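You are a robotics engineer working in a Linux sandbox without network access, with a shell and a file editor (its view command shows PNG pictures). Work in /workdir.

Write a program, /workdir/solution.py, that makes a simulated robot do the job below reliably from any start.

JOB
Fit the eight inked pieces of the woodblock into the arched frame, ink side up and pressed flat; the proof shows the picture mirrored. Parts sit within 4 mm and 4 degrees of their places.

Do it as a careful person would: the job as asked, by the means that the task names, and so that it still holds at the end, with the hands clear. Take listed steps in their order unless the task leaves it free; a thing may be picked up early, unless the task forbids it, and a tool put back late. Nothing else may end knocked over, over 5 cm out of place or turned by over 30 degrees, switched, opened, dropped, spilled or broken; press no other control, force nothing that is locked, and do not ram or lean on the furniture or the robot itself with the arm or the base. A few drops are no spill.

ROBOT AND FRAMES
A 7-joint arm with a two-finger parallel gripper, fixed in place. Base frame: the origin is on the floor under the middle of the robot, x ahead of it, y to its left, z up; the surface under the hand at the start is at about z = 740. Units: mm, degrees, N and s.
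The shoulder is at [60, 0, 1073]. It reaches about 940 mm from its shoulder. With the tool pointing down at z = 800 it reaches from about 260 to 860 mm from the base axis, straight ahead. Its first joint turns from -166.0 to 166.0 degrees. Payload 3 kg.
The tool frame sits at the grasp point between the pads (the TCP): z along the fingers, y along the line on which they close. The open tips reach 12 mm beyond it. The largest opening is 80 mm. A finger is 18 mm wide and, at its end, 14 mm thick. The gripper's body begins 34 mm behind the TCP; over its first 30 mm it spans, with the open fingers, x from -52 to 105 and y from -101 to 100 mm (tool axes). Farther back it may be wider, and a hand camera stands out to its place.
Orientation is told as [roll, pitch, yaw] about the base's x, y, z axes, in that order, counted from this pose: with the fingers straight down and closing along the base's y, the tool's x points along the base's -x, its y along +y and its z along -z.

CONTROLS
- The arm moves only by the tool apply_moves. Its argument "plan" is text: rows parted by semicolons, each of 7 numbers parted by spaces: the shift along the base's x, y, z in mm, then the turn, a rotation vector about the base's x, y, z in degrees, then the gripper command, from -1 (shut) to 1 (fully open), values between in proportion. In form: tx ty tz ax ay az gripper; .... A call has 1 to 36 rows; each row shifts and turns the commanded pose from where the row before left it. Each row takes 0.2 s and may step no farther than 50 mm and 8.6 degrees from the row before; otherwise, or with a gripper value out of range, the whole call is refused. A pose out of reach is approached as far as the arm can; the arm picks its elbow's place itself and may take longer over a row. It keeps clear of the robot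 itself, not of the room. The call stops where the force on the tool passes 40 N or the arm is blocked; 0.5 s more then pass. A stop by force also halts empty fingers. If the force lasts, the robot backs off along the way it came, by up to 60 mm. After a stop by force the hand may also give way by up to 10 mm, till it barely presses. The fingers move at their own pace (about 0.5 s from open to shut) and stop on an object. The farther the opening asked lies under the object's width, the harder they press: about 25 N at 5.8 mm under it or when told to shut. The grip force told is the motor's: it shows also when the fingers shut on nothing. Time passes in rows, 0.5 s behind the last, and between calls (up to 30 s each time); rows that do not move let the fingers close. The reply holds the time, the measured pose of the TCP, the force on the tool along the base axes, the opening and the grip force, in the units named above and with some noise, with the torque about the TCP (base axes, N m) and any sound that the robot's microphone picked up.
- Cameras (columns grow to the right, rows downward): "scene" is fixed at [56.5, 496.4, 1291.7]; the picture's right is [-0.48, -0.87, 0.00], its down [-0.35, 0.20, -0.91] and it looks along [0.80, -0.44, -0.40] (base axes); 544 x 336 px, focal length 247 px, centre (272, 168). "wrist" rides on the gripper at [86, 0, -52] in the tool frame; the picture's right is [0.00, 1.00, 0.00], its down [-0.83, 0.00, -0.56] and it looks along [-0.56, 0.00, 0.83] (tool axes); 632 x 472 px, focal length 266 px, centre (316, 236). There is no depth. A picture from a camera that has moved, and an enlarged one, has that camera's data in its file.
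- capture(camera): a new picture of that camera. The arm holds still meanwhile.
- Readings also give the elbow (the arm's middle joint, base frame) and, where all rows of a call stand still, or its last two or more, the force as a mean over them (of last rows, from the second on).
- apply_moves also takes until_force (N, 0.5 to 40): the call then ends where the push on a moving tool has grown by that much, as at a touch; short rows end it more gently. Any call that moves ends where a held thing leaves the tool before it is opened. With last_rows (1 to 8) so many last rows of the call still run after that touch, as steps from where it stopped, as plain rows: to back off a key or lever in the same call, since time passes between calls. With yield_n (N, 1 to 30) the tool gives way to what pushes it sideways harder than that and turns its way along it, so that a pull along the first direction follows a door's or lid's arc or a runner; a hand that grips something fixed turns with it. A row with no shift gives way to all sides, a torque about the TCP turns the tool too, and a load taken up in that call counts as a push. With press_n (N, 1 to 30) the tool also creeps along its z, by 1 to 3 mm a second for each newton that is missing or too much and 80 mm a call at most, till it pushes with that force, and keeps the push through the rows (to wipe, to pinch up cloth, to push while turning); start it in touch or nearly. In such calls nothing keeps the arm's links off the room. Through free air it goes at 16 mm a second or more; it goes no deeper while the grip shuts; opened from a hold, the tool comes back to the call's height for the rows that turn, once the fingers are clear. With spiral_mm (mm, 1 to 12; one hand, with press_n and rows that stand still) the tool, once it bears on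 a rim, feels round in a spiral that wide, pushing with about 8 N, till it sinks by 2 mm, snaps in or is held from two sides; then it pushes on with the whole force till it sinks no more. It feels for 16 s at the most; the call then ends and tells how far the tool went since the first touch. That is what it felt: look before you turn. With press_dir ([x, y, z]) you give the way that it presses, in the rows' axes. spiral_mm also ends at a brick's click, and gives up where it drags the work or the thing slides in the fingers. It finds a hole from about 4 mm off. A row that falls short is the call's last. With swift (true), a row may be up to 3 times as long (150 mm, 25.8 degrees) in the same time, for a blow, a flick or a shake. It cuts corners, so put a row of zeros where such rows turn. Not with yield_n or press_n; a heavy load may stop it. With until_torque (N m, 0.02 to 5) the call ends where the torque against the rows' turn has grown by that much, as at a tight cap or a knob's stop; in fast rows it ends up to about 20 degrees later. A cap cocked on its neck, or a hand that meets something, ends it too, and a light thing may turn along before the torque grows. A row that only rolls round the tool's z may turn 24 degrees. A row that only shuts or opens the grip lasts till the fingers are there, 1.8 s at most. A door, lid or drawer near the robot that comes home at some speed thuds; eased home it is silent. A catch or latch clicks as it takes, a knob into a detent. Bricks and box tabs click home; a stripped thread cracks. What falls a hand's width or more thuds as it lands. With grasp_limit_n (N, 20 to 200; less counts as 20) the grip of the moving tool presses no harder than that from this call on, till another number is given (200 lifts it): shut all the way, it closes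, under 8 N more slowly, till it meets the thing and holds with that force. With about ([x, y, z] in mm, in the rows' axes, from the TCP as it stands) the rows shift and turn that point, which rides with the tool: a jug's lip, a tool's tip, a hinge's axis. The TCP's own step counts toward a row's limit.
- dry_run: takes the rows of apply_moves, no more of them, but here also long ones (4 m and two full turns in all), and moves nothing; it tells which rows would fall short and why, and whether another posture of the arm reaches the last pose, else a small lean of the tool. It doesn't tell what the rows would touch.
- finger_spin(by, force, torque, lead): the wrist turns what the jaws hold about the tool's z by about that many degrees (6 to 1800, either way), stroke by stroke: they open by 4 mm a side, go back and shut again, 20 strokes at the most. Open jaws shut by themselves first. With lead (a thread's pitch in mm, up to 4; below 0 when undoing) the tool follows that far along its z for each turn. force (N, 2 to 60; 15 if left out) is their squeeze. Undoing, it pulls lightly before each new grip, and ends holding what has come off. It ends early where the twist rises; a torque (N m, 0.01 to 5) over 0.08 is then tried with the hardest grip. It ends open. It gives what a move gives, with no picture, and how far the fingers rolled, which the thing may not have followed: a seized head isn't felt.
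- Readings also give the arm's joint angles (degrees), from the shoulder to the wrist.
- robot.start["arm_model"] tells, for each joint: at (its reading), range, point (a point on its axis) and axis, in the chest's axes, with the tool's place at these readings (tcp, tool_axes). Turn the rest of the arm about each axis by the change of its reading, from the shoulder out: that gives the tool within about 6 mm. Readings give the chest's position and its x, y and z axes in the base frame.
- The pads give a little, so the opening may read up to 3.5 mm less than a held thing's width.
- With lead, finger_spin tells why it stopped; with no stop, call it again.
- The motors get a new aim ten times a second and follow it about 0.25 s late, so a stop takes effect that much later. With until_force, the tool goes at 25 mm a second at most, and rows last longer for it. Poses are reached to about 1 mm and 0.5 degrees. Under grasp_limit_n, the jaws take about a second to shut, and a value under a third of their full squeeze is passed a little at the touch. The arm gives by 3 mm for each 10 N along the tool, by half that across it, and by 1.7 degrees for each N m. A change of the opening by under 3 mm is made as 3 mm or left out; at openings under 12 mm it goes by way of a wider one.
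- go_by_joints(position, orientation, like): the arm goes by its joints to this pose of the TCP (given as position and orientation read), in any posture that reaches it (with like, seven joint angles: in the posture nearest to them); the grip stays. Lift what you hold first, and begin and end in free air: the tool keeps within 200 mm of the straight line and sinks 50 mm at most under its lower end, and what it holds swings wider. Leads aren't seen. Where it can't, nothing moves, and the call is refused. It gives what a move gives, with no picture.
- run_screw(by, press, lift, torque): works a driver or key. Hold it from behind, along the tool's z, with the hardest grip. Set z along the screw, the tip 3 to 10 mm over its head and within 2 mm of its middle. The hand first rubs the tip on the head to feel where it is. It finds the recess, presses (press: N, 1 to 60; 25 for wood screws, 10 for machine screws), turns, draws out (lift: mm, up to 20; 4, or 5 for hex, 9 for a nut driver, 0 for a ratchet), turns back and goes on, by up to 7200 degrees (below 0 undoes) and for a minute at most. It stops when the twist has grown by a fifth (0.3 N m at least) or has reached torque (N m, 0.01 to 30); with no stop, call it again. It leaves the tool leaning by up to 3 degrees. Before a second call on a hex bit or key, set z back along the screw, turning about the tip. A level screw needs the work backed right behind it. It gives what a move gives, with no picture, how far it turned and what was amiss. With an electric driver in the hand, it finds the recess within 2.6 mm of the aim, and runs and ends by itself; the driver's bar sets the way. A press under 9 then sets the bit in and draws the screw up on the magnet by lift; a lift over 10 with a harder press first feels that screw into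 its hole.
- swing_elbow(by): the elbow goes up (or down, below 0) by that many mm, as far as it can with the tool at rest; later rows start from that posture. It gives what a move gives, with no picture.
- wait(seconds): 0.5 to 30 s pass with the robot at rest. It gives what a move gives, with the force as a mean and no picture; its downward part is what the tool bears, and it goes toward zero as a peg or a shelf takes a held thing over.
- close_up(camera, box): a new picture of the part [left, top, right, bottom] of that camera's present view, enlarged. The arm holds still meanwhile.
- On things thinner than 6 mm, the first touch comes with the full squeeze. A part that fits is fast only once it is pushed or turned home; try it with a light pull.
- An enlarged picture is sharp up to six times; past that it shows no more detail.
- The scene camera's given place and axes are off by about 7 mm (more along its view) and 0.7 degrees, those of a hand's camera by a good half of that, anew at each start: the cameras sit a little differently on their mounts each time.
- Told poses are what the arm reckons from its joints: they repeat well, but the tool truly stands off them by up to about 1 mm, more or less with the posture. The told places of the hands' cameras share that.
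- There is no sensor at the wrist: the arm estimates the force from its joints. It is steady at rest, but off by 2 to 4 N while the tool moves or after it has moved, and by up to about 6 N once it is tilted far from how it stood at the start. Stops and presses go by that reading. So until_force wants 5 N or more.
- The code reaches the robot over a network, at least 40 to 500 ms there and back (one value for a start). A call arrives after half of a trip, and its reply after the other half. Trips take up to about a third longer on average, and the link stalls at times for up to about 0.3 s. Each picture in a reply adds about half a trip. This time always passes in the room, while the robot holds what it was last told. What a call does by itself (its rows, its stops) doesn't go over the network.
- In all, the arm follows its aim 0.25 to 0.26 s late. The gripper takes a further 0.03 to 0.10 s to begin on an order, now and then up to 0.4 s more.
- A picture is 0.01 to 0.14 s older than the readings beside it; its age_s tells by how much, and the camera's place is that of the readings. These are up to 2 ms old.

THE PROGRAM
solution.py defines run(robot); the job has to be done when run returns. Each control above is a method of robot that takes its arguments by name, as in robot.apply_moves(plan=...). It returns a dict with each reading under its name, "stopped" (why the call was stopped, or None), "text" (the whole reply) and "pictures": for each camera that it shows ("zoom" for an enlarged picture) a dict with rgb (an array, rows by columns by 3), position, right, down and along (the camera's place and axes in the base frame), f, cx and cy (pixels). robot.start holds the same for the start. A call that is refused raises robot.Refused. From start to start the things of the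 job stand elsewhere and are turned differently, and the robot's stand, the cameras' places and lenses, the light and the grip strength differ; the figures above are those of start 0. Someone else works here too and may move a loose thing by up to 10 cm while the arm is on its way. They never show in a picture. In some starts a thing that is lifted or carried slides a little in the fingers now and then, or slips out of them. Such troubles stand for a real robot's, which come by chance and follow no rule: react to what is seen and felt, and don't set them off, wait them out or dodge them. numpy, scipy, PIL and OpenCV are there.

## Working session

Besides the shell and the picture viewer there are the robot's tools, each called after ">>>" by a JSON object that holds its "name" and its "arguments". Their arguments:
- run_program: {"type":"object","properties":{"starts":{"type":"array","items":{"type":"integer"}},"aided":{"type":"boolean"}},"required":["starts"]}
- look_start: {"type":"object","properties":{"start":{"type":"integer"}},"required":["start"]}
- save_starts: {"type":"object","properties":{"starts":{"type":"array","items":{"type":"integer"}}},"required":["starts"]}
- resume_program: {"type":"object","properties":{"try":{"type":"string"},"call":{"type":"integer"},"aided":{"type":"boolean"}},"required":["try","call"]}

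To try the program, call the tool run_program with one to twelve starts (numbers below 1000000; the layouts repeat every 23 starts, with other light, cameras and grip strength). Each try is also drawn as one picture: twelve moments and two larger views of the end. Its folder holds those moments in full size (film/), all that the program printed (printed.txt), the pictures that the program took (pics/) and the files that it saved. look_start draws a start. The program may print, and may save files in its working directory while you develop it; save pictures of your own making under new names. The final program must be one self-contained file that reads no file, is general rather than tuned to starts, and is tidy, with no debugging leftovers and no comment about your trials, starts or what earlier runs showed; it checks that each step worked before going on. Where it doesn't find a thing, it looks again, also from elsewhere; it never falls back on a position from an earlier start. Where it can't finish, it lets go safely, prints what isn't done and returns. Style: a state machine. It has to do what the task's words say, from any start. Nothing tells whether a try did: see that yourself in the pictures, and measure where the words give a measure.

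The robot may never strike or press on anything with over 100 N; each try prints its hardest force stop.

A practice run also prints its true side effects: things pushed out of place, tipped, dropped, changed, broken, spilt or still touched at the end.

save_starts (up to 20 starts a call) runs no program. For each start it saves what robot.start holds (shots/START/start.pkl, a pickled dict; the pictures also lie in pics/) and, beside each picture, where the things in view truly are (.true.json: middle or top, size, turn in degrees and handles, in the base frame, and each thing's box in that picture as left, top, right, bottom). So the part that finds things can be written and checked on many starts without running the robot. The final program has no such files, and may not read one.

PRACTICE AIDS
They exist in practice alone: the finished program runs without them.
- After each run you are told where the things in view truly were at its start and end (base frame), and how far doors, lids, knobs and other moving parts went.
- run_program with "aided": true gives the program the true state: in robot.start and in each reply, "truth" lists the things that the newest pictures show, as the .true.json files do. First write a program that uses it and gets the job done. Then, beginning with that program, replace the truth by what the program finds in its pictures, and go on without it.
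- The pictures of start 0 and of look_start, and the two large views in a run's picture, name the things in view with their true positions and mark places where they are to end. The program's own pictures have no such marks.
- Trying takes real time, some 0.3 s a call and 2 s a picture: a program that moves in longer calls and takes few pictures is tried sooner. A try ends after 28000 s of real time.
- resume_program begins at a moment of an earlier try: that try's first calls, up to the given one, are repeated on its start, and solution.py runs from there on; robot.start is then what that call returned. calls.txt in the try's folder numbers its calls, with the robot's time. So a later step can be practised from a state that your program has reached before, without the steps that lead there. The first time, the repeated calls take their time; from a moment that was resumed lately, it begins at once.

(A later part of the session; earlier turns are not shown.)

```bash
cd /workdir && sed -n 520,700p src/p6_job.py; cat src/p5_grasp.py; cat src/p4_arm.py
```

```text
    def press(self):
        """Presses the piece down and feels whether it lies flat; if it won't, it is taken out."""
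        scene, pose, top = self.scene, self.scene.pose(self.name), self.home[2, 3]
        self.presses[self.name] += 1
        flat = True
        for place in sorted(apply(pose, press_points(self.shape)), key=lambda place: -place[2]):
            if self.touch(place):
                self.arm.bear_down(FIRM)
            flat &= abs(self.arm.tool[2, 3] - FINGER_TIP - top) < 1.5
            self.arm.rise(12)
        if flat:
            scene.placed[self.name] = inverse(scene.frame) @ levelled(pose, top)
            scene.pressed.add(self.name)
            self.presses[self.name] = 0
            return self.choose if scene.seated(self.name) else self.check
        if self.presses[self.name] < 3:
            return self.check
        scene.forget(self.name)
        scene.loose[self.name] = pose
        return self.choose

    # ---- states: pieces that lie badly

    def slide(self, place, move, beyond=0.0):
        """Bears on the top of a piece at a place, and draws it along by a level move."""
        arm = self.arm
        if self.touch(place, under=THICKNESS):
            end = move @ arm.tool
            way = unit(end[:3, 3] - arm.tool[:3, 3])
            arm.follow(shifted(end, beyond * way), pace=3, press_n=LIGHT)
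        arm.rise(20)

    def nudge(self):
        """Slides a piece that lies a little beside its place toward it."""
        pose, points = self.scene.pose(self.name), press_points(self.shape)
        worst = np.linalg.norm(apply(pose - self.home, points), axis=1).argmax()
        self.scene.nudges[self.name] += 1
        self.slide(apply(pose, points[worst]), self.home @ inverse(pose), beyond=1.0)
        return self.check

    def free_moves(self, poses, way, lengths):
        """Level moves after which the piece is free in some poses, and can be taken in the last.

        The shortest and those most nearly along a way come first.
        """
        others, moves = self.scene.solids(but=[self.name]), []
        outline = along_outline(self.shape.outline, 8)[0]
        outline = np.vstack([at_height(outline, z) for z in (-2, 2 - THICKNESS)])
        for length, veer, spin in itertools.product(lengths, range(-135, 181, 45),
                                                    (0, -45, 45, -90, 90)):
            step = np.r_[length * turn(UP, veer) @ way, spin * UP]
            move = stepped(poses[0], step) @ inverse(poses[0])
            room = room_for(np.vstack([apply(move @ pose, outline) for pose in poses]), others)
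            if room > 4 and 380 < self.arm.polar((move @ poses[-1])[:3, 3])[0] < 780:
                moves.append((length + 0.2 * abs(veer) + 0.3 * abs(spin) - 3 * min(room, 20), move))
        for _, move in sorted(moves, key=lambda entry: entry[0])[:60]:
            grasp = self.plan_grasp(move @ poses[-1])
            if grasp is not None and grasp.cost < LAST_RESORT:
                yield move

    def grounded(self, piece):
        """The pose in which the piece would come to rest if it stood on the board."""
        piece = resting(self.shape, piece)
        return shifted(piece, (self.scene.board - heights_of(self.shape, piece).min()) * UP)

    def drag(self):
        """Slides a piece that the fingers can't take to where they can."""
        piece = self.scene.loose[self.name]
        landing = self.grounded(piece)
        if self.scene.urgency(self.name):
            landing = shifted(landing, (FRAME_HEIGHT - POCKET_DEPTH) * UP)
        slope = piece[:3, :3] @ landing[2, :3]
        way = slope if slope[2] < 0.985 else self.arm.shoulder - piece[:3, 3]
        move = next(self.free_moves([landing], unit(way * (1, 1, 0)), (30, 60, 90)), None)
        if move is None:
            self.tries[self.name] += 7
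            return self.choose
        middle = apply(piece, press_points(self.shape)[0] - THICKNESS / 2 * UP)
        self.slide(np.r_[middle[:2], heights_of(self.shape, piece).max() - 5], move)
        return self.lose_sight((move @ piece)[:3, 3])

    def set_down(self, pose, opening=14.0):
        """Sets the held piece down about in a pose, by feel, and opens the fingers by so much."""
        arm, board = self.arm, self.scene.board
        self.travel(shifted(pose, 18 * UP) @ inverse(self.held))
        foot = heights_of(self.shape, arm.tool @ self.held).min()
        palm = apply(arm.tool, PALM_POINTS)[:, 2].min()
        arm.feel(-min(foot - board + 18, palm - board - 3) * UP, force=6, pace=2)
        pose, self.held = arm.tool @ self.held, None
        arm.set_jaws(arm.opening + opening)
        return pose

    def put_back(self):
        """Returns the held piece to where it lay, to take it afresh."""
        self.grasp.cost += 2
        pose = self.set_down(self.origin)
        self.arm.rise(40)
        return self.lose_sight(pose[:3, 3])

    def set_aside(self):
        """Sets a fallen piece down where it has room, tipped toward the next side of it."""
        arm, grasp = self.arm, self.grasp
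        way = resting(self.shape, self.origin)[:3, :3] @ grasp.way
        landing = shifted(landing_of(self.shape, self.origin, grasp), self.scene.board * UP)
        fallen = self.grounded(tipped(self.shape, landing, way, 90 - grasp.tip))
        for move in self.free_moves([landing, fallen], np.array([1, 0, 0]), (0, 40, 80, 130, 190)):
            if self.taking_cost(grasp, move @ landing) < np.inf:
                break
        else:
            return self.put_back
        self.origin = self.set_down(move @ landing, 5 if grasp.tip == PRE_TIP else 14)
        if grasp.tip == PRE_TIP:
            return self.push_over
        arm.follow(backed_off(arm.tool, 50), pace=10)
        return self.lose_sight(self.origin[:3, 3])

    def push_over(self):
        """Leads the top of the piece over its lower edge with one finger, till it falls."""
        arm, piece, grasp = self.arm, self.origin, self.grasp
        forward = piece[:3, :3] @ grasp.way
        way, start = unit(forward * (1, 1, 0)), arm.tool
        edge = min(apply(piece, self.shape.corners), key=lambda corner: corner[2])
        fingertip = apply(start, FINGER_TIP * UP) - forward * arm.opening / 2
        contact = apply(inverse(piece), fingertip + forward * (arm.opening - grasp.width) / 2)
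        path = []
        for angle in range(0, 60, 6):
            pose = tipped(self.shape, piece, way, angle)
            path.append(shifted(start, apply(pose, contact) - fingertip + way * angle / 12))
            if angle > 12 and (apply(pose, -THICKNESS / 2 * UP) - edge) @ way > 6:
                break
        arm.follow(*path, pace=3)
        arm.set_jaws(FULL_OPENING / 2)
        arm.rise(50, pace=10)
        return self.lose_sight(edge)

    # ---- states: trouble and the end

    def recover(self):
        """Goes on after a move that ended early."""
        arm = self.arm
        if self.held is not None and arm.opening > self.grasp.width - 8:
            self.jams += 1
            if self.jams < 4:
                return self.put_back
        self.held = None
        arm.set_jaws(FULL_OPENING)
        arm.rise(50)
        return self.lose_sight(arm.tool[:3, 3]) if self.calibrated else self.find_frame

    def finish(self):
        """Lets go, takes the hand away and tells how the job stands."""
        try:
            if self.held is not None:
                self.set_down(self.origin)
            self.arm.set_jaws(FULL_OPENING)
            self.arm.rise(max(0.0, self.scene.rim + 180 - self.arm.tool[2, 3]), pace=30)
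        except Interrupted as reason:
            print(f"The hand could not be taken away: {reason}")
        undone = [name for name in PIECES if not self.scene.seated(name)]
        print("Not seated: " + ", ".join(undone) if undone else "All eight pieces are seated.")


def run(robot):
    Job(robot).run()
# ---------------------------------------------------------------------- grasps

JAW_ROOM = 6.0          # between each open finger and the piece
HEADROOM = 8.0          # between the palm and the board
PRE_TIP = 22.0          # a piece is tipped this far in the jaws before a finger pushes it over
LAST_RESORT = 40.0      # the cost of a grasp that only serves to move a piece aside
PALM_POINTS = np.array([(x, y, z) for x in np.linspace(-52, 105, 8) for z in (PALM, PALM - 30)
                        for y in np.linspace(-101, 101, 11) if x < 45 or abs(y) < 45])


@dataclass
class Grasp:
    hold: np.ndarray        # the tool's pose in the piece's axes
    width: float
    cost: float
    roll: float = 0.0       # the pads may meet the piece a little askew
    tip: float = 0.0        # a fallen piece is set down tipped by this angle,
    way: tuple = (0, 0, 0)  # along this one of its own directions

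    def __post_init__(self):
        self.hold = self.hold @ pose_of(rotation=turn((1, 0, 0), self.roll))
        self.opening = min(self.width + 2 * JAW_ROOM + 0.3 * abs(self.roll), FULL_OPENING)


def pinches_of(shape):
    """Where parallel pads hold an outline so that it neither turns nor squeezes out.

    Gives (cost, middle, heading, width) rows; the jaws close across the heading.
    """
    points, _ = along_outline(shape.outline, 0.25)
    headings, offsets = np.arange(-2, 182, 2), np.arange(-26, 27, 2)
    low, high = np.zeros((2, len(headings), len(offsets)))
    for i, heading in enumerate(headings):
        along, across = (points @ turn(UP, heading)[:2, :2]).T
        under = abs(along - offsets[:, None]) < FINGER_WIDTH / 2
        low[i], high[i] = np.where(under, across, 99).min(1), np.where(under, across, -99).max(1)
    width = high - low
    pinches = []
    for i, j in np.argwhere((width[1:-1, 1:-1] > 15) & (width[1:-1, 1:-1] < FULL_OPENING - 8)) + 1:
        slips = (width[i, j] - width[i, [j - 1, j + 1]].min()) / 2
        turns = (width[i, j] - width[[i - 1, i + 1], j].min()) / np.radians(2)
        steps = max(abs(np.diff(side[i, j - 1:j + 2])).max() for side in (low, high)) / 2
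        if slips < 0.25 and turns < 3 and steps < 0.5:
            middle = turn(UP, headings[i])[:2, :2] @ (offsets[j], (low[i, j] + high[i, j]) / 2)
            cost = 0.15 * abs(offsets[j]) + 0.2 * turns + 8 * slips + 4 * steps + 0.02 * width[i, j]
            pinches.append((cost, middle, headings[i], width[i, j]))
    chosen = []
    for pinch in sorted(pinches, key=lambda p: p[0]):
        if all(abs(wrapped(2 * (pinch[2] - other[2]))) > 20
               or np.linalg.norm(pinch[1] - other[1]) > 5 for other in chosen):
            chosen.append(pinch)
    return chosen


def hold_of(middle, heading, pitch, depth):
    """The tool's pose for a pinch that reaches so deep down the walls."""
    rotation = hand_rotation(heading, pitch)
    tips = np.r_[middle, 4 * abs(np.sin(np.radians(pitch))) - depth]
    return pose_of(tips - FINGER_TIP * rotation[:, 2], rotation)


def grasps_of(pinches):
    """The ways to take a piece by its walls from the ink side."""
    grasps = []
    for (cost, middle, heading, width), flip, pitch, roll, depth in itertools.product(
            pinches, (0, 180), range(-32, 33, 8), (0, -1, 1, -2, 2), (9, 6)):
        roll *= np.degrees(np.arctan(3 / width))
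        cost += 0.15 * abs(pitch) + 0.02 * abs(roll) * width + (9 - depth)
        grasps.append(Grasp(hold_of(middle, heading + flip, pitch, depth), width, cost, roll))
    return grasps


def face_grasps_of(shape, pose):
    """The ways to take a piece that stands on its side: from above, by its two faces."""
    up = unit(pose[2, :3] * (1, 1, 0))
    along = np.cross(up, UP)
    points = at_height(along_outline(shape.outline, 1)[0], 0)
    grasps = []
    for offset, side, pitch in itertools.product((0, -12, 12), (1, -1), (0, -20, 20)):
        top = (points @ up)[abs(points @ along - offset) < 5].max()
        tips = offset * along + (top - 9) * up - THICKNESS / 2 * UP
        rotation = np.column_stack([side * along, side * UP, -up]) @ turn((0, 1, 0), pitch)
        hold = pose_of(tips - FINGER_TIP * rotation[:, 2], rotation)
        roll = side * np.clip(90 - tilt_of(pose), -15, 15)
        grasps.append(Grasp(hold, THICKNESS, 0.1 * (abs(offset) + abs(pitch)), roll, PRE_TIP, -UP))
    return grasps


def back_grasps_of(shape, pinches):
    """The ways to take a piece that lies on its ink, and to stand it on a side.

    A narrow one is tipped along the jaws' line. A wide one is taken near one end, with
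    the hand leaning, and stood on the other end.
    """
    feet = np.array([-stance[2, :3] for stance in side_stances_of(shape)])
    grasps = []
    for (cost, middle, heading, width), flip in itertools.product(pinches, (0, 180)):
        holds = {pitch: UPSIDE_DOWN @ hold_of(middle * (1, -1), flip - heading, pitch, 9)
                 for pitch in (0, -26, -20, 36, 46)}
        grasps.append(Grasp(holds[0], width, cost + LAST_RESORT))
        across = holds[0][:3, 1]
        if np.ptp(shape.corners @ across) < 35:
            grasps += [Grasp(holds[0], width, cost + (shape.corners @ way).max(), 0, PRE_TIP, way)
                       for way in (across, -across)]
            continue
        for pitch, tip in ((-26, 86), (-20, 80), (36, 80), (46, 80), (46, 92)):
            way = unit(holds[pitch][:3, 2] * (1, 1, 0))
            grasp = Grasp(holds[pitch], width, 0.3 * cost + 0.2 * (92 - tip), 0, tip, way)
            fall = heights_of(shape, landing_of(shape, UPSIDE_DOWN, grasp)).min()
            grasp.cost += 0.5 * fall + 50 * (1 - (feet @ way).max())
            if grasp.cost < 15:
                grasps.append(grasp)
    return grasps


def resting(shape, pose):
    """The pose, turned by the least angle to one in which the piece rests on level ground."""
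    ups = [UP, -UP, *(stance[2, :3] for stance in side_stances_of(shape))]
    up = pose[:3, :3] @ max(ups, key=pose[2, :3].dot)
    angle = np.degrees(np.arccos(min(up[2], 1)))
    return stepped(pose, np.r_[0, 0, 0, angle * unit(np.cross(up, UP))])


def tipped(shape, pose, way, angle):
    """The pose after the piece has tipped along a way over its lowest edge."""
    corners = apply(pose, shape.corners)
    edge = corners[(corners @ (way - 30 * UP)).argmax()]
    return pose_of(edge, turn(np.cross(UP, way), angle)) @ shifted(pose, -edge)


def landing_of(shape, pose, grasp):
    """The pose, over the ground at z = 0, in which a fallen piece is let go of."""
    pose = resting(shape, pose)
    pose = tipped(shape, pose, pose[:3, :3] @ grasp.way, grasp.tip)
    palm = apply(pose @ grasp.hold, PALM_POINTS)[:, 2].min() - HEADROOM - 1
    return shifted(pose, -min(heights_of(shape, pose).min(), palm) * UP)


def finger_points(opening):
    """Points on the surface of both fingers, in the tool's axes."""
    section = [(0, 12), (7, 12), (14, 12), (0, 4), (15, 4), (17, -6), (27, -17), (37, -28)]
    return np.array([(x, side * (opening / 2 + y), z) for y, z in section for side in (-1, 1)
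                     for x in np.linspace(-0.5, 0.5, 3) * FINGER_WIDTH])


def room_for(points, solids):
    """The least distance between the points and the solids."""
    return min([solid.clearance(apply(inverse(pose), points)).min() for solid, pose in solids
                if np.linalg.norm(points - pose[:3, 3], axis=1).min() < solid.radius + 40],
               default=20.0)


# --------------------------------------------------------------------- the arm

DOWN = np.diag([-1.0, 1.0, -1.0])       # the tool's axes at orientation 0, 0, 0
FULL_OPENING = 80.0
SMALLEST_STEP = np.array([1, 1, 1, 0.5, 0.5, 0.5])
WRIST_RANGE = (-104.0, 192.0)           # of the hand's heading, counted from straight outward
WRIST_BACK, WRIST_OFFSET, WRIST_REACH = 207.0, 88.0, 712.0


class Interrupted(Exception):
    """A move ended early: the hand met something, or lost what it held."""


def hand_rotation(heading, pitch=0.0):
    return turn(UP, heading) @ turn((0, 1, 0), pitch) @ DOWN


def backed_off(tool, by):
    return shifted(tool, -by * tool[:3, 2])


class Arm:
    """Moves the tool to poses, works the jaws and takes pictures."""

    def __init__(self, robot):
        start, camera = robot.start, robot.start["pictures"]["wrist"]
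        self.robot, self.reading, self.jaws = robot, start, FULL_OPENING
        self.shoulder = np.add(start["chest position"], start["arm_model"]["point"][0])
        axes = np.column_stack([camera[axis] for axis in ("right", "down", "along")])
        axes = Rotation.from_matrix(axes).as_matrix()
        self.mount = inverse(self.tool) @ pose_of(camera["position"], axes)

    @property
    def tool(self):
        spin = Rotation.from_euler("xyz", self.reading["orientation"], degrees=True)
        return pose_of(self.reading["position"], spin.as_matrix() @ DOWN)

    @property
    def opening(self):
        return self.reading["gripper_width"]

    def polar(self, place):
        """Distance and bearing of a place from the shoulder, in plan."""
        x, y = place[:2] - self.shoulder[:2]
        return np.hypot(x, y), np.degrees(np.arctan2(y, x))

    def place_at(self, radius, bearing, z):
        return np.r_[self.shoulder[:2] + turn(UP, bearing)[:2, 0] * radius, z]

    def reaches(self, tool):
        """Whether the wrist can be where this pose needs it, and can turn that far."""
        x, y, z = apply(inverse(tool), self.shoulder)
        stretch = np.hypot(np.hypot(x, y) - WRIST_OFFSET, z + WRIST_BACK)
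        twist = wrapped(np.degrees(np.arctan2(y, x)), WRIST_RANGE[0])
        return stretch < WRIST_REACH and twist < WRIST_RANGE[1]

    def send(self, steps, **options):
        """Runs rows of steps; tells why they were stopped, if they were."""
        jaws = 2 * self.jaws / FULL_OPENING - 1
        rows = [" ".join(f"{value:.3f}" for value in (*step, jaws)) for step in steps]
        for first in range(0, len(rows), 36):
            self.reading = self.robot.apply_moves(plan="; ".join(rows[first:first + 36]), **options)
            if self.reading["stopped"]:
                break
        return self.reading["stopped"]

    def follow(self, *poses, pace=40.0, **options):
        """Goes straight from pose to pose, by pace mm a row at most, and comes to rest."""
        steps, path = [], [self.tool, *poses]
        for a, b in zip(path, path[1:]):
            mm, degrees = distance(a, b)
            count = int(max(mm / pace, degrees / min(pace, 8.4))) + 1
            steps += [step_between(a, b) / count] * count
        stopped = self.send([*steps, np.zeros(6)], **options)
        if stopped:
            raise Interrupted(stopped)

    def rise(self, by, pace=15.0):
        self.follow(shifted(self.tool, by * UP), pace=pace)

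    def travel(self, goal, height):
        """Goes round the base, not below a height, turning the hand the way its wrist can."""
        ends = []
        for pose in (self.tool, goal):
            radius, bearing = self.polar(pose[:3, 3])
            upright = pose[:3, :3] @ DOWN
            heading = bearing + wrapped(heading_of(upright) - bearing, np.mean(WRIST_RANGE) - 180)
            lean = Rotation.from_matrix(upright @ turn(UP, -heading)).as_rotvec(degrees=True)
            ends.append(np.r_[radius, bearing, max(pose[2, 3], height), heading, lean])
        change = ends[1] - ends[0]
        change[1] *= np.radians(max(ends[0][0], ends[1][0]))
        count = int(max(np.linalg.norm(change[:3]) / 38, np.linalg.norm(change[3:]) / 8))
        path = [stepped(pose_of(self.place_at(*way[:3]), hand_rotation(way[3])),
                        np.r_[0, 0, 0, way[4:]]) for way in np.linspace(*ends, count + 2)]
        self.follow(*path, goal)

    def settle(self, goal):
        """Gets as near to a pose as the arm's smallest steps allow."""
        self.follow(goal, pace=15)
        for _ in range(3):
            step = np.round(step_between(self.tool, goal) / SMALLEST_STEP * 0.9) * SMALLEST_STEP
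            if not step.any():
                break
            self.follow(stepped(self.tool, step))

    def feel(self, shift, force, pace=1.0):
        """Shifts the tool slowly till it meets a force; gives the length that is left."""
        goal = self.tool[:3, 3] + shift
        count = max(1, round(np.linalg.norm(shift) / pace))
        self.send([np.r_[shift, 0, 0, 0] / count] * count, until_force=force)
        return (goal - self.tool[:3, 3]) @ unit(shift)

    def bear_down(self, force):
        """Presses along the tool, which is in touch, with a force."""
        self.send([np.zeros(6)] * 4, press_n=force)

    def set_jaws(self, opening):
        self.jaws = float(np.clip(opening, 0, FULL_OPENING))
        self.send([np.zeros(6)] * 3)

    def viewpoint(self, target, away, twist=0.0, pitch=25.0):
        """The tool's pose that aims the camera at a target; it leans outward if it must."""
        for lean in np.arange(pitch, -40, -10):
            rotation = hand_rotation(self.polar(target)[1] + twist, lean)
            tool = pose_of(target - rotation @ apply(self.mount, away * UP), rotation)
            if twist or self.reaches(tool):
                break
        return tool

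    def look(self):
        picture = self.robot.capture(camera="wrist")["pictures"]["wrist"]
        return View(picture, self.tool, self.mount, self.opening)

    def look_closer(self, view, target, radius):
        """Enlarges the part of the present view that lies round a target."""
        height = 2 * radius * view.f / apply(inverse(view.pose), target)[2]
        size = view.size * np.clip(height / view.size[1], 1 / 6, 1)
        corner = np.clip(view.project(target) - size / 2, 0, view.size - size)
        box = [int(edge) for edge in (*corner, *(corner + size))]
        picture = self.robot.close_up(camera="wrist", box=box)["pictures"]["zoom"]
        return View(picture, self.tool, self.mount, self.opening)
```

```bash
cd /workdir && cat src/p3_find.py; cat src/z_debug.py; cat ev.py
```

```text
# -------------------------------------------------------------- finding things

# Colours as log_colour gives them, less the colour of the bare table.
COLOURS = {
    "street": (-0.06, -0.17, -0.70), "gabled house": (0.78, -0.02, -0.40),
    "tree": (-0.53, 0.34, -0.40), "stepped house": (0.02, 0.50, 0.10),
    "low house": (0.28, -0.66, -0.30), "day sky": (-0.46, -0.59, -0.25),
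    "evening sky": (0.30, -0.25, 0.15), "sun": (0.37, 0.42, -0.05),
    "dark wood": (0.35, 0.20, -0.95), "light wood": (0.24, 0.12, -0.20),
}
WOOD = "wood"           # of the frame, and of the pieces' walls and backs
WALL, INK, BACK, FLOOR = 1, 2, 3, 4     # the parts of a sketch
EDGE_ON = 0.25          # seen more flatly than this, ink cannot be told from back
UPSIDE_DOWN = pose_of([0, 0, -THICKNESS], turn((1, 0, 0), 180))


def table_colour(view):
    colours = log_colour(view.rgb[::4, ::4]).reshape(-1, 3)
    woody = ((colours > (-0.02, 0.03, 4.0)) & (colours < (0.32, 0.45, 9.0))).all(1)
    return np.median(colours[woody], 0) if woody.mean() > 0.05 else np.array([0.14, 0.2, 4.9])


def colour_shares(rgb, table):
    """For each pixel, how likely it is to show each of the COLOURS."""
    colours = log_colour(rgb) - table
    spread = np.array([0.07, 0.07, 0.3], np.float32)
    scaled = (colours / spread).astype(np.float32)
    likeness = {}
    for name, colour in COLOURS.items():
        axis = np.array(colour, np.float32) / spread
        strength = np.clip(scaled @ axis / (axis @ axis), 0.65, 1.25)
        likeness[name] = np.exp(-0.5 * ((scaled - strength[..., None] * axis) ** 2).sum(-1))
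    # The street is as grey as a shadow; its light dashes tell it from one.
    light = colours[..., 2].astype(np.float32)
    ground = cv2.morphologyEx(light, cv2.MORPH_OPEN, np.ones((4, 4)))
    dashes = cv2.medianBlur(cv2.blur(light - ground, (3, 3)), 5)
    grey = np.exp(-0.5 * (((colours[..., :2] - (-0.02, -0.1)) / 0.09) ** 2).sum(-1))
    likeness["street"] = 5 * grey * np.clip(dashes / 0.06 - 0.7, 0, 1) * np.clip(-4 * ground, 0, 1)
    total = sum(likeness.values()) + np.exp(-0.5 * ((scaled * (1, 1, 0.5)) ** 2).sum(-1)) + 0.01
    # Where the red channel is burnt out, orange looks yellow.
    likeness["sun"] += likeness["stepped house"] * (rgb[..., 0] > 247)
    likeness[WOOD] = likeness.pop("dark wood") + likeness.pop("light wood")
    return {name: (value / total).astype(np.float32) for name, value in likeness.items()}


class Chart:
    """A view redrawn as a square map of a level round a centre, sorted by colours."""

    STEP = 1.5

    def __init__(self, view, centre, half):
        self.view, self.centre = view, np.asarray(centre, float)
        self.middle = int(half / self.STEP)
        ticks = np.arange(-self.middle, self.middle + 1) * self.STEP
        grid = np.dstack(np.meshgrid(ticks, ticks, 0.0)) + self.centre
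        blur = max(0.3, 0.35 * self.STEP * view.f / np.linalg.norm(self.centre - view.eye))
        rgb = view.sample(view.project(grid), cv2.GaussianBlur(view.rgb, (0, 0), blur))
        coarse = grid[::4, ::4]
        seen = view.sees(coarse.reshape(-1, 3)).reshape(coarse.shape[:2])
        self.seen = np.kron(seen, np.ones((4, 4), np.float32))[:len(ticks), :len(ticks)]
        self.shares = colour_shares(rgb, table_colour(view))

    def place_of(self, column, row):
        return self.centre + np.array([column - self.middle, row - self.middle, 0]) * self.STEP

    def unexplained(self, solids):
        """Where the chart is seen, and no known thing shows its wood."""
        known = np.zeros(self.seen.shape, bool)
        for solid in solids:
            known |= np.isin(self.sketch(*solid, self.middle), (WALL, BACK))
        return self.seen * ~ndimage.binary_dilation(known)

    def patches(self, colour, shape, solids):
        """The middles of a colour's patches that are about as big as the shape, best first."""
        seen = self.unexplained(solids) if colour == WOOD else self.seen
        mask = (self.shares[colour] * seen > 0.5).astype(np.uint8)
        mask = cv2.morphologyEx(mask, cv2.MORPH_CLOSE, np.ones((3, 3)))
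        labels, _ = ndimage.label(ndimage.binary_opening(mask, np.ones((5, 5))))
        wanted = np.linalg.eigvalsh(moments_of(shape.outline)[2])
        found = []
        for label, box in enumerate(ndimage.find_objects(labels), 1):
            _, middle, spread = moments_of(labels[box] == label)
            ratios = np.sqrt(np.linalg.eigvalsh(spread) / wanted) * self.STEP
            if 0.3 < ratios.min() and ratios.max() < 1.7 and 0.2 < ratios.prod() < 1.9:
                place = self.place_of(*middle + (box[1].start, box[0].start))
                found.append((abs(np.log(ratios)).sum(), place))
        return [place for _, place in sorted(found, key=lambda patch: patch[0])]

    def share(self, colour, shape, pose):
        """How much of the face that a piece would show in this pose has a colour."""
        face = np.isin(self.sketch(shape, pose, self.middle), (INK, BACK)) * self.seen
        return (face * self.shares[colour]).sum() / max(face.sum(), 1)

    def shows_face(self, name, pose):
        """Whether a piece shows its ink, or its back, as it would in this pose."""
        facing = self.view.facing(pose)
        ink, wood = (self.share(colour, PIECES[name], pose) for colour in (name, WOOD))
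        return abs(facing) < EDGE_ON or (ink > wood) == (facing > 0)

    def sketch(self, shape, pose, reach):
        """A map of the parts that the shape would show in this pose."""
        eye = self.view.eye

        def drawn(polygon, z):
            rays = apply(pose, at_height(polygon, z)) - eye
            points = (eye + rays * (self.centre[2] - eye[2]) / rays[:, 2:] - self.centre)[:, :2]
            return np.round(points / self.STEP + reach).astype(np.int32)

        top, bottom = drawn(shape.outline, 0), drawn(shape.outline, -shape.height)
        mask = np.zeros((2 * reach + 1,) * 2, np.uint8)
        for wall in np.stack([top, np.roll(top, 1, 0), np.roll(bottom, 1, 0), bottom], 1):
            cv2.fillConvexPoly(mask, wall, WALL)
        if shape.hole is not None:
            cv2.fillPoly(mask, [top], WALL)
            return cv2.fillPoly(mask, [drawn(shape.hole, -POCKET_DEPTH / 2)], FLOOR)
        if self.view.facing(pose) > 0:
            return cv2.fillPoly(mask, [top], INK)
        return cv2.fillPoly(mask, [bottom], BACK)

    def guesses(self, name, stances, solids=(), least=60.0):
        """The (score, pose) pairs, from stances at any heading, that best cover its colours."""
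        shape = SHAPES[name]
        reach = min(int((shape.radius + shape.height) / self.STEP), self.middle)
        wood = (2 * self.shares[WOOD] - 1) * self.unexplained(solids)
        layers = [(wood, np.float32([0, 1, 0, 1, -0.3]))]
        if name in PIECES:
            layers.append(((3 * self.shares[name] - 1) * self.seen, np.float32([0, 0, 1, 0, 0])))
        found, best = [], []
        for stance in stances:
            for heading in np.linspace(0, 360, int(shape.radius * 0.8), endpoint=False):
                pose = pose_of(self.centre, turn(UP, heading)) @ stance
                sketch = self.sketch(shape, pose, reach)
                scores = sum(cv2.matchTemplate(image, weights[sketch], cv2.TM_CCORR)
                             for image, weights in layers if weights[sketch].any())
                _, score, _, (column, row) = cv2.minMaxLoc(scores)
                shift = self.place_of(column + reach, row + reach) - self.centre
                found.append((score, shifted(pose, shift)))
        for score, pose in sorted(found, key=lambda guess: -guess[0]):
            least = max(least, 0.75 * score)
            if score >= least and all(distance(pose, other)[1] > 20 for _, other in best):
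                best.append((score, pose))
        return best[:max(5, 2 * len(stances) - 4)]


def side_stances_of(shape):
    """The ways in which a piece stands on its side, about a chart's centre."""
    hull = shape.outline[spatial.ConvexHull(shape.outline).vertices]
    return [pose_of([0, 0, a @ out - THICKNESS], [np.cross(UP, [*out, 0]), -UP, [*-out, 0]])
            for a, b, out in zip(hull, np.roll(hull, -1, 0), edge_normals(hull))
            if a @ (b - a) < 0 < b @ (b - a)]


def stances_of(shape):
    """The ways in which a thing can lie about a chart's centre, in groups, the likeliest first."""
    if shape is FRAME:
        return [[np.eye(4)]]
    leaning = [pose_of(rotation=turn((np.cos(a), np.sin(a), 0), 22))
               for a in np.radians(np.arange(0, 360, 60))]
    return [[np.eye(4)], leaning, [UPSIDE_DOWN, *side_stances_of(shape)],
            [pose @ UPSIDE_DOWN for pose in leaning]]


def overlaps(shape, pose, solids):
    """Whether a piece in this pose would lie well inside other things."""
    points = apply(pose, at_height(along_outline(shape.outline, 3)[0], -THICKNESS / 2))
    return any((solid.clearance(apply(inverse(at), points)) < -1).mean() > 0.25
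               for solid, at in solids)


def recognise(name, view, near, spread, solids=()):
    """Finds the thing within spread mm of a place in a view; gives its pose, or None."""
    shape, parts = SHAPES[name], alone(SHAPES[name])
    chart = Chart(view, near, shape.radius + shape.height + spread)
    best, least = Fit(np.eye(4)), 60.0
    for stances in stances_of(shape):
        for score, pose in chart.guesses(name, stances, solids, least):
            least = max(least, 0.75 * score)
            found = fit(parts, pose, view, FREE, 4, solids)
            if 0.35 < found.match < 0.88:
                steady = fit(parts, pose, view, RESTING, 4, solids)
                found = best_of([found, *(best_fit(parts, start, view, solids)
                                          for start in (pose, best_of([found, steady]).pose))])
            if shape is FRAME or (found.seen > 0.6 and chart.shows_face(name, found.pose)
                                  and not overlaps(shape, found.pose, solids)):
                best = best_of([best, found])
        if best.match > 0.85:
            break
    return best.pose if best.good() and abs(view.facing(best.pose)) > EDGE_ON else None


# ---- practice only
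import pickle as _pk, time as _time
_LOG=[]; _VIEWS=[]; _TRUTH={}; _EV=[]
def _say(*a): print(*a, flush=True)
def _f(v): return np.array2string(np.asarray(v,float),precision=2,suppress_small=True,separator=',',max_line_width=200).replace(' ','')
class _Spy:
    def __init__(s,r): s._r=r; s.start=r.start; s.Refused=r.Refused
    def __getattr__(s,k):
        fn=getattr(s._r,k)
        def call(**kw):
            rep=fn(**kw)
            for t in rep.get('truth',None) or []: _TRUTH[t['name']]=t
            if k=='apply_moves':
                rows=np.array([[float(v) for v in r.split()] for r in kw['plan'].split(';')])
                _LOG.append(('move',rows,{a:b for a,b in kw.items() if a!='plan'},{a:b for a,b in rep.items() if a not in('pictures','truth')},len(_VIEWS)))
                snd=[l for l in rep['text'].split('\n') if 'sound' in l or 'heard' in l]
                if rep['stopped'] or len(kw)>1 or snd:
                    _say('     mv',len(rows),_f(rows[:,:3].sum(0)),{a:b for a,b in kw.items() if a!='plan'},'->',rep['position'],'F',rep['contact_force'],'w',rep['gripper_width'],(rep['stopped'] or '')[:70],snd or '')
            return rep
        return call
_View=View
class View(_View):
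    def __init__(s,picture,tool,mount,opening):
        super().__init__(picture,tool,mount,opening); s.n=len(_VIEWS)
        _VIEWS.append(dict(jpg=cv2.imencode('.png',np.asarray(picture['rgb']))[1],pic={k:v for k,v in picture.items() if k!='rgb'},tool=tool,mount=mount,opening=opening,truth=dict(_TRUTH),fits=[],state=None,recs=[],ink={}))
_fit=fit
def _name(sh): return [n for n,s in SHAPES.items() if s is sh][0]
def fit(parts,pose,view,give,slack,solids=(),**prior):
    r=_fit(parts,pose,view,give,slack,solids,**prior)
    _VIEWS[view.n]['fits'].append(dict(parts=[(_name(s),p) for s,p in parts],init=pose,pose=r.pose,match=r.match,seen=r.seen,give=give,slack=slack,solids=[(_name(s),p) for s,p in solids],mount=view.mount,prior=prior))
    return r
_rec=recognise
def recognise(name,view,near,spread,solids=()):
    r=_rec(name,view,near,spread,solids)
    _VIEWS[view.n]['recs'].append(dict(name=name,near=near,spread=spread,solids=[(_name(s),p) for s,p in solids],pose=r))
    return r
_ink=Chart.share
def _ink2(self,name,shape,pose):
    r=_ink(self,name,shape,pose); _VIEWS[self.view.n]['ink'][name]=r; return r
Chart.share=_ink2
_NORMAL={'find_frame':'feel_floor','feel_floor':'calibrate','calibrate':'find_pieces','approach':'close_in approach','close_in':'take','take':'carry','carry':'align','align':'align lower','lower':'let_go','let_go':'check','check':'choose','press':'choose','find_pieces':'choose check','choose':'approach press check None'}
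def _wrap(name):
    fn=getattr(Job,name)
    def state(self,*a,**k):
        n=len(_VIEWS); sc=self.scene
        try: nxt=fn(self,*a,**k)
        except Interrupted as e:
            _say(name,self.name,'INTERRUPTED',e); _EV.append('%s:%s!%s'%(name,(self.name or '')[:4],'slip' if 'left the tool' in str(e) else 'stop')); raise
        info=''; nn=getattr(nxt,'__name__','None')
        if nn not in _NORMAL.get(name,'').split(): _EV.append('%s:%s>%s'%(name,(self.name or '')[:4],nn))
        for i in range(n,len(_VIEWS)):
            best={}; _VIEWS[i]['state']=(name,self.name)
            for f in _VIEWS[i]['fits']:
                if f['match']>=best.get(f['parts'][0][0],{'match':-1})['match']: best[f['parts'][0][0]]=f
            info+=' #%d'%i+''.join('(%s %.2f/%.2f%s)'%(k[:4],f['match'],f['seen'],' i%.2f'%_VIEWS[i]['ink'][k] if k in _VIEWS[i]['ink'] else '') for k,f in best.items())
        if name=='align' and self.held is not None: info+=' err '+_f(step_between(_VIEWS[-1]['tool']@self.held,shifted(self.home,HOVER*UP)))+' entry '+_f(sc.entry(self.name)[:2])+' fr '+_f([*sc.frame[:2,3],heading_of(sc.frame)])
        if name=='carry' and self.held is not None: info+=' inhand '+_f(step_between(inverse(self.grasp.hold),self.held))+' w %.1f'%self.arm.opening
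        if name in('approach','inspect') and self.name in sc.loose:
            g=self.grasp; P=sc.loose[self.name]
            info+=' piece %s tilt %.0f r %.0f'%(_f(P[:3,3]),tilt_of(P),self.arm.polar(P[:3,3])[0])
            if g is not None: info+=' grasp %s hd %.0f lean %.0f roll %.0f w %.0f c %.1f'%(_f(g.hold[:3,3]),heading_of(g.hold[:3,:3]@DOWN),tilt_of(g.hold[:3,:3]@DOWN),np.degrees(g.hold[2,1]),g.width,g.cost+self.taking_cost(g,P))+(' tip %d'%g.tip if g.tip else '')
        if name=='check': info+=' fr '+_f([*sc.frame[:2,3],heading_of(sc.frame)])+' off '+' '.join('%s%s'%(k[:2],_f(np.round(step_between(PIECES[k].home,p),1)[[0,1,5] if tilt_of(p)<.1 else slice(6)])) for k,p in sc.placed.items())
        if name in('calibrate','feel_floor','find_frame'): info+=' frame '+_f(sc.frame[:3,3])+' mount '+_f(self.arm.mount[:3,3])
        if name!='choose' or nn not in('approach','press'): _say('[%.0f] %s %s -> %s%s'%(self.arm.reading['time_s'],name,self.name,nn,info))
        return nxt
    state.__name__=name
    setattr(Job,name,state)
for _n in [n for n,f in list(vars(Job).items()) if callable(f) and n in STATES_DEBUG]: _wrap(_n)
def _main(job): job.run()
def run(robot):
    import sys, io
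    out=sys.stdout; sys.stdout=open('trace.txt','w'); t=_time.time()
    try:
        job=Job(_Spy(robot)); _main(job)
    except Exception:
        import traceback; traceback.print_exc(file=sys.stdout); traceback.print_exc(file=out)
    finally:
        _say('EVENTS',' '.join(_EV))
        sys.stdout.close(); sys.stdout=out
        _pk.dump((_LOG,_VIEWS),open('log.pkl','wb'))
    print('seated',sum(map(job.scene.seated,PIECES)),'pics',len(_VIEWS),'real %.0f'%(_time.time()-t),' '.join(_EV[:14]))
from dev import *
# python ev.py RUN: events and the last true state of each try
for run in sorted(glob.glob('runs/%s_start*'%sys.argv[1]),key=lambda s:int(s.split('start')[1])):
    t=open(run+'/trace.txt').read().strip().split('\n')
    print(run[5:],t[-2][:60],'|',t[-1][7:int(sys.argv[2]) if len(sys.argv)>2 else 700])
```

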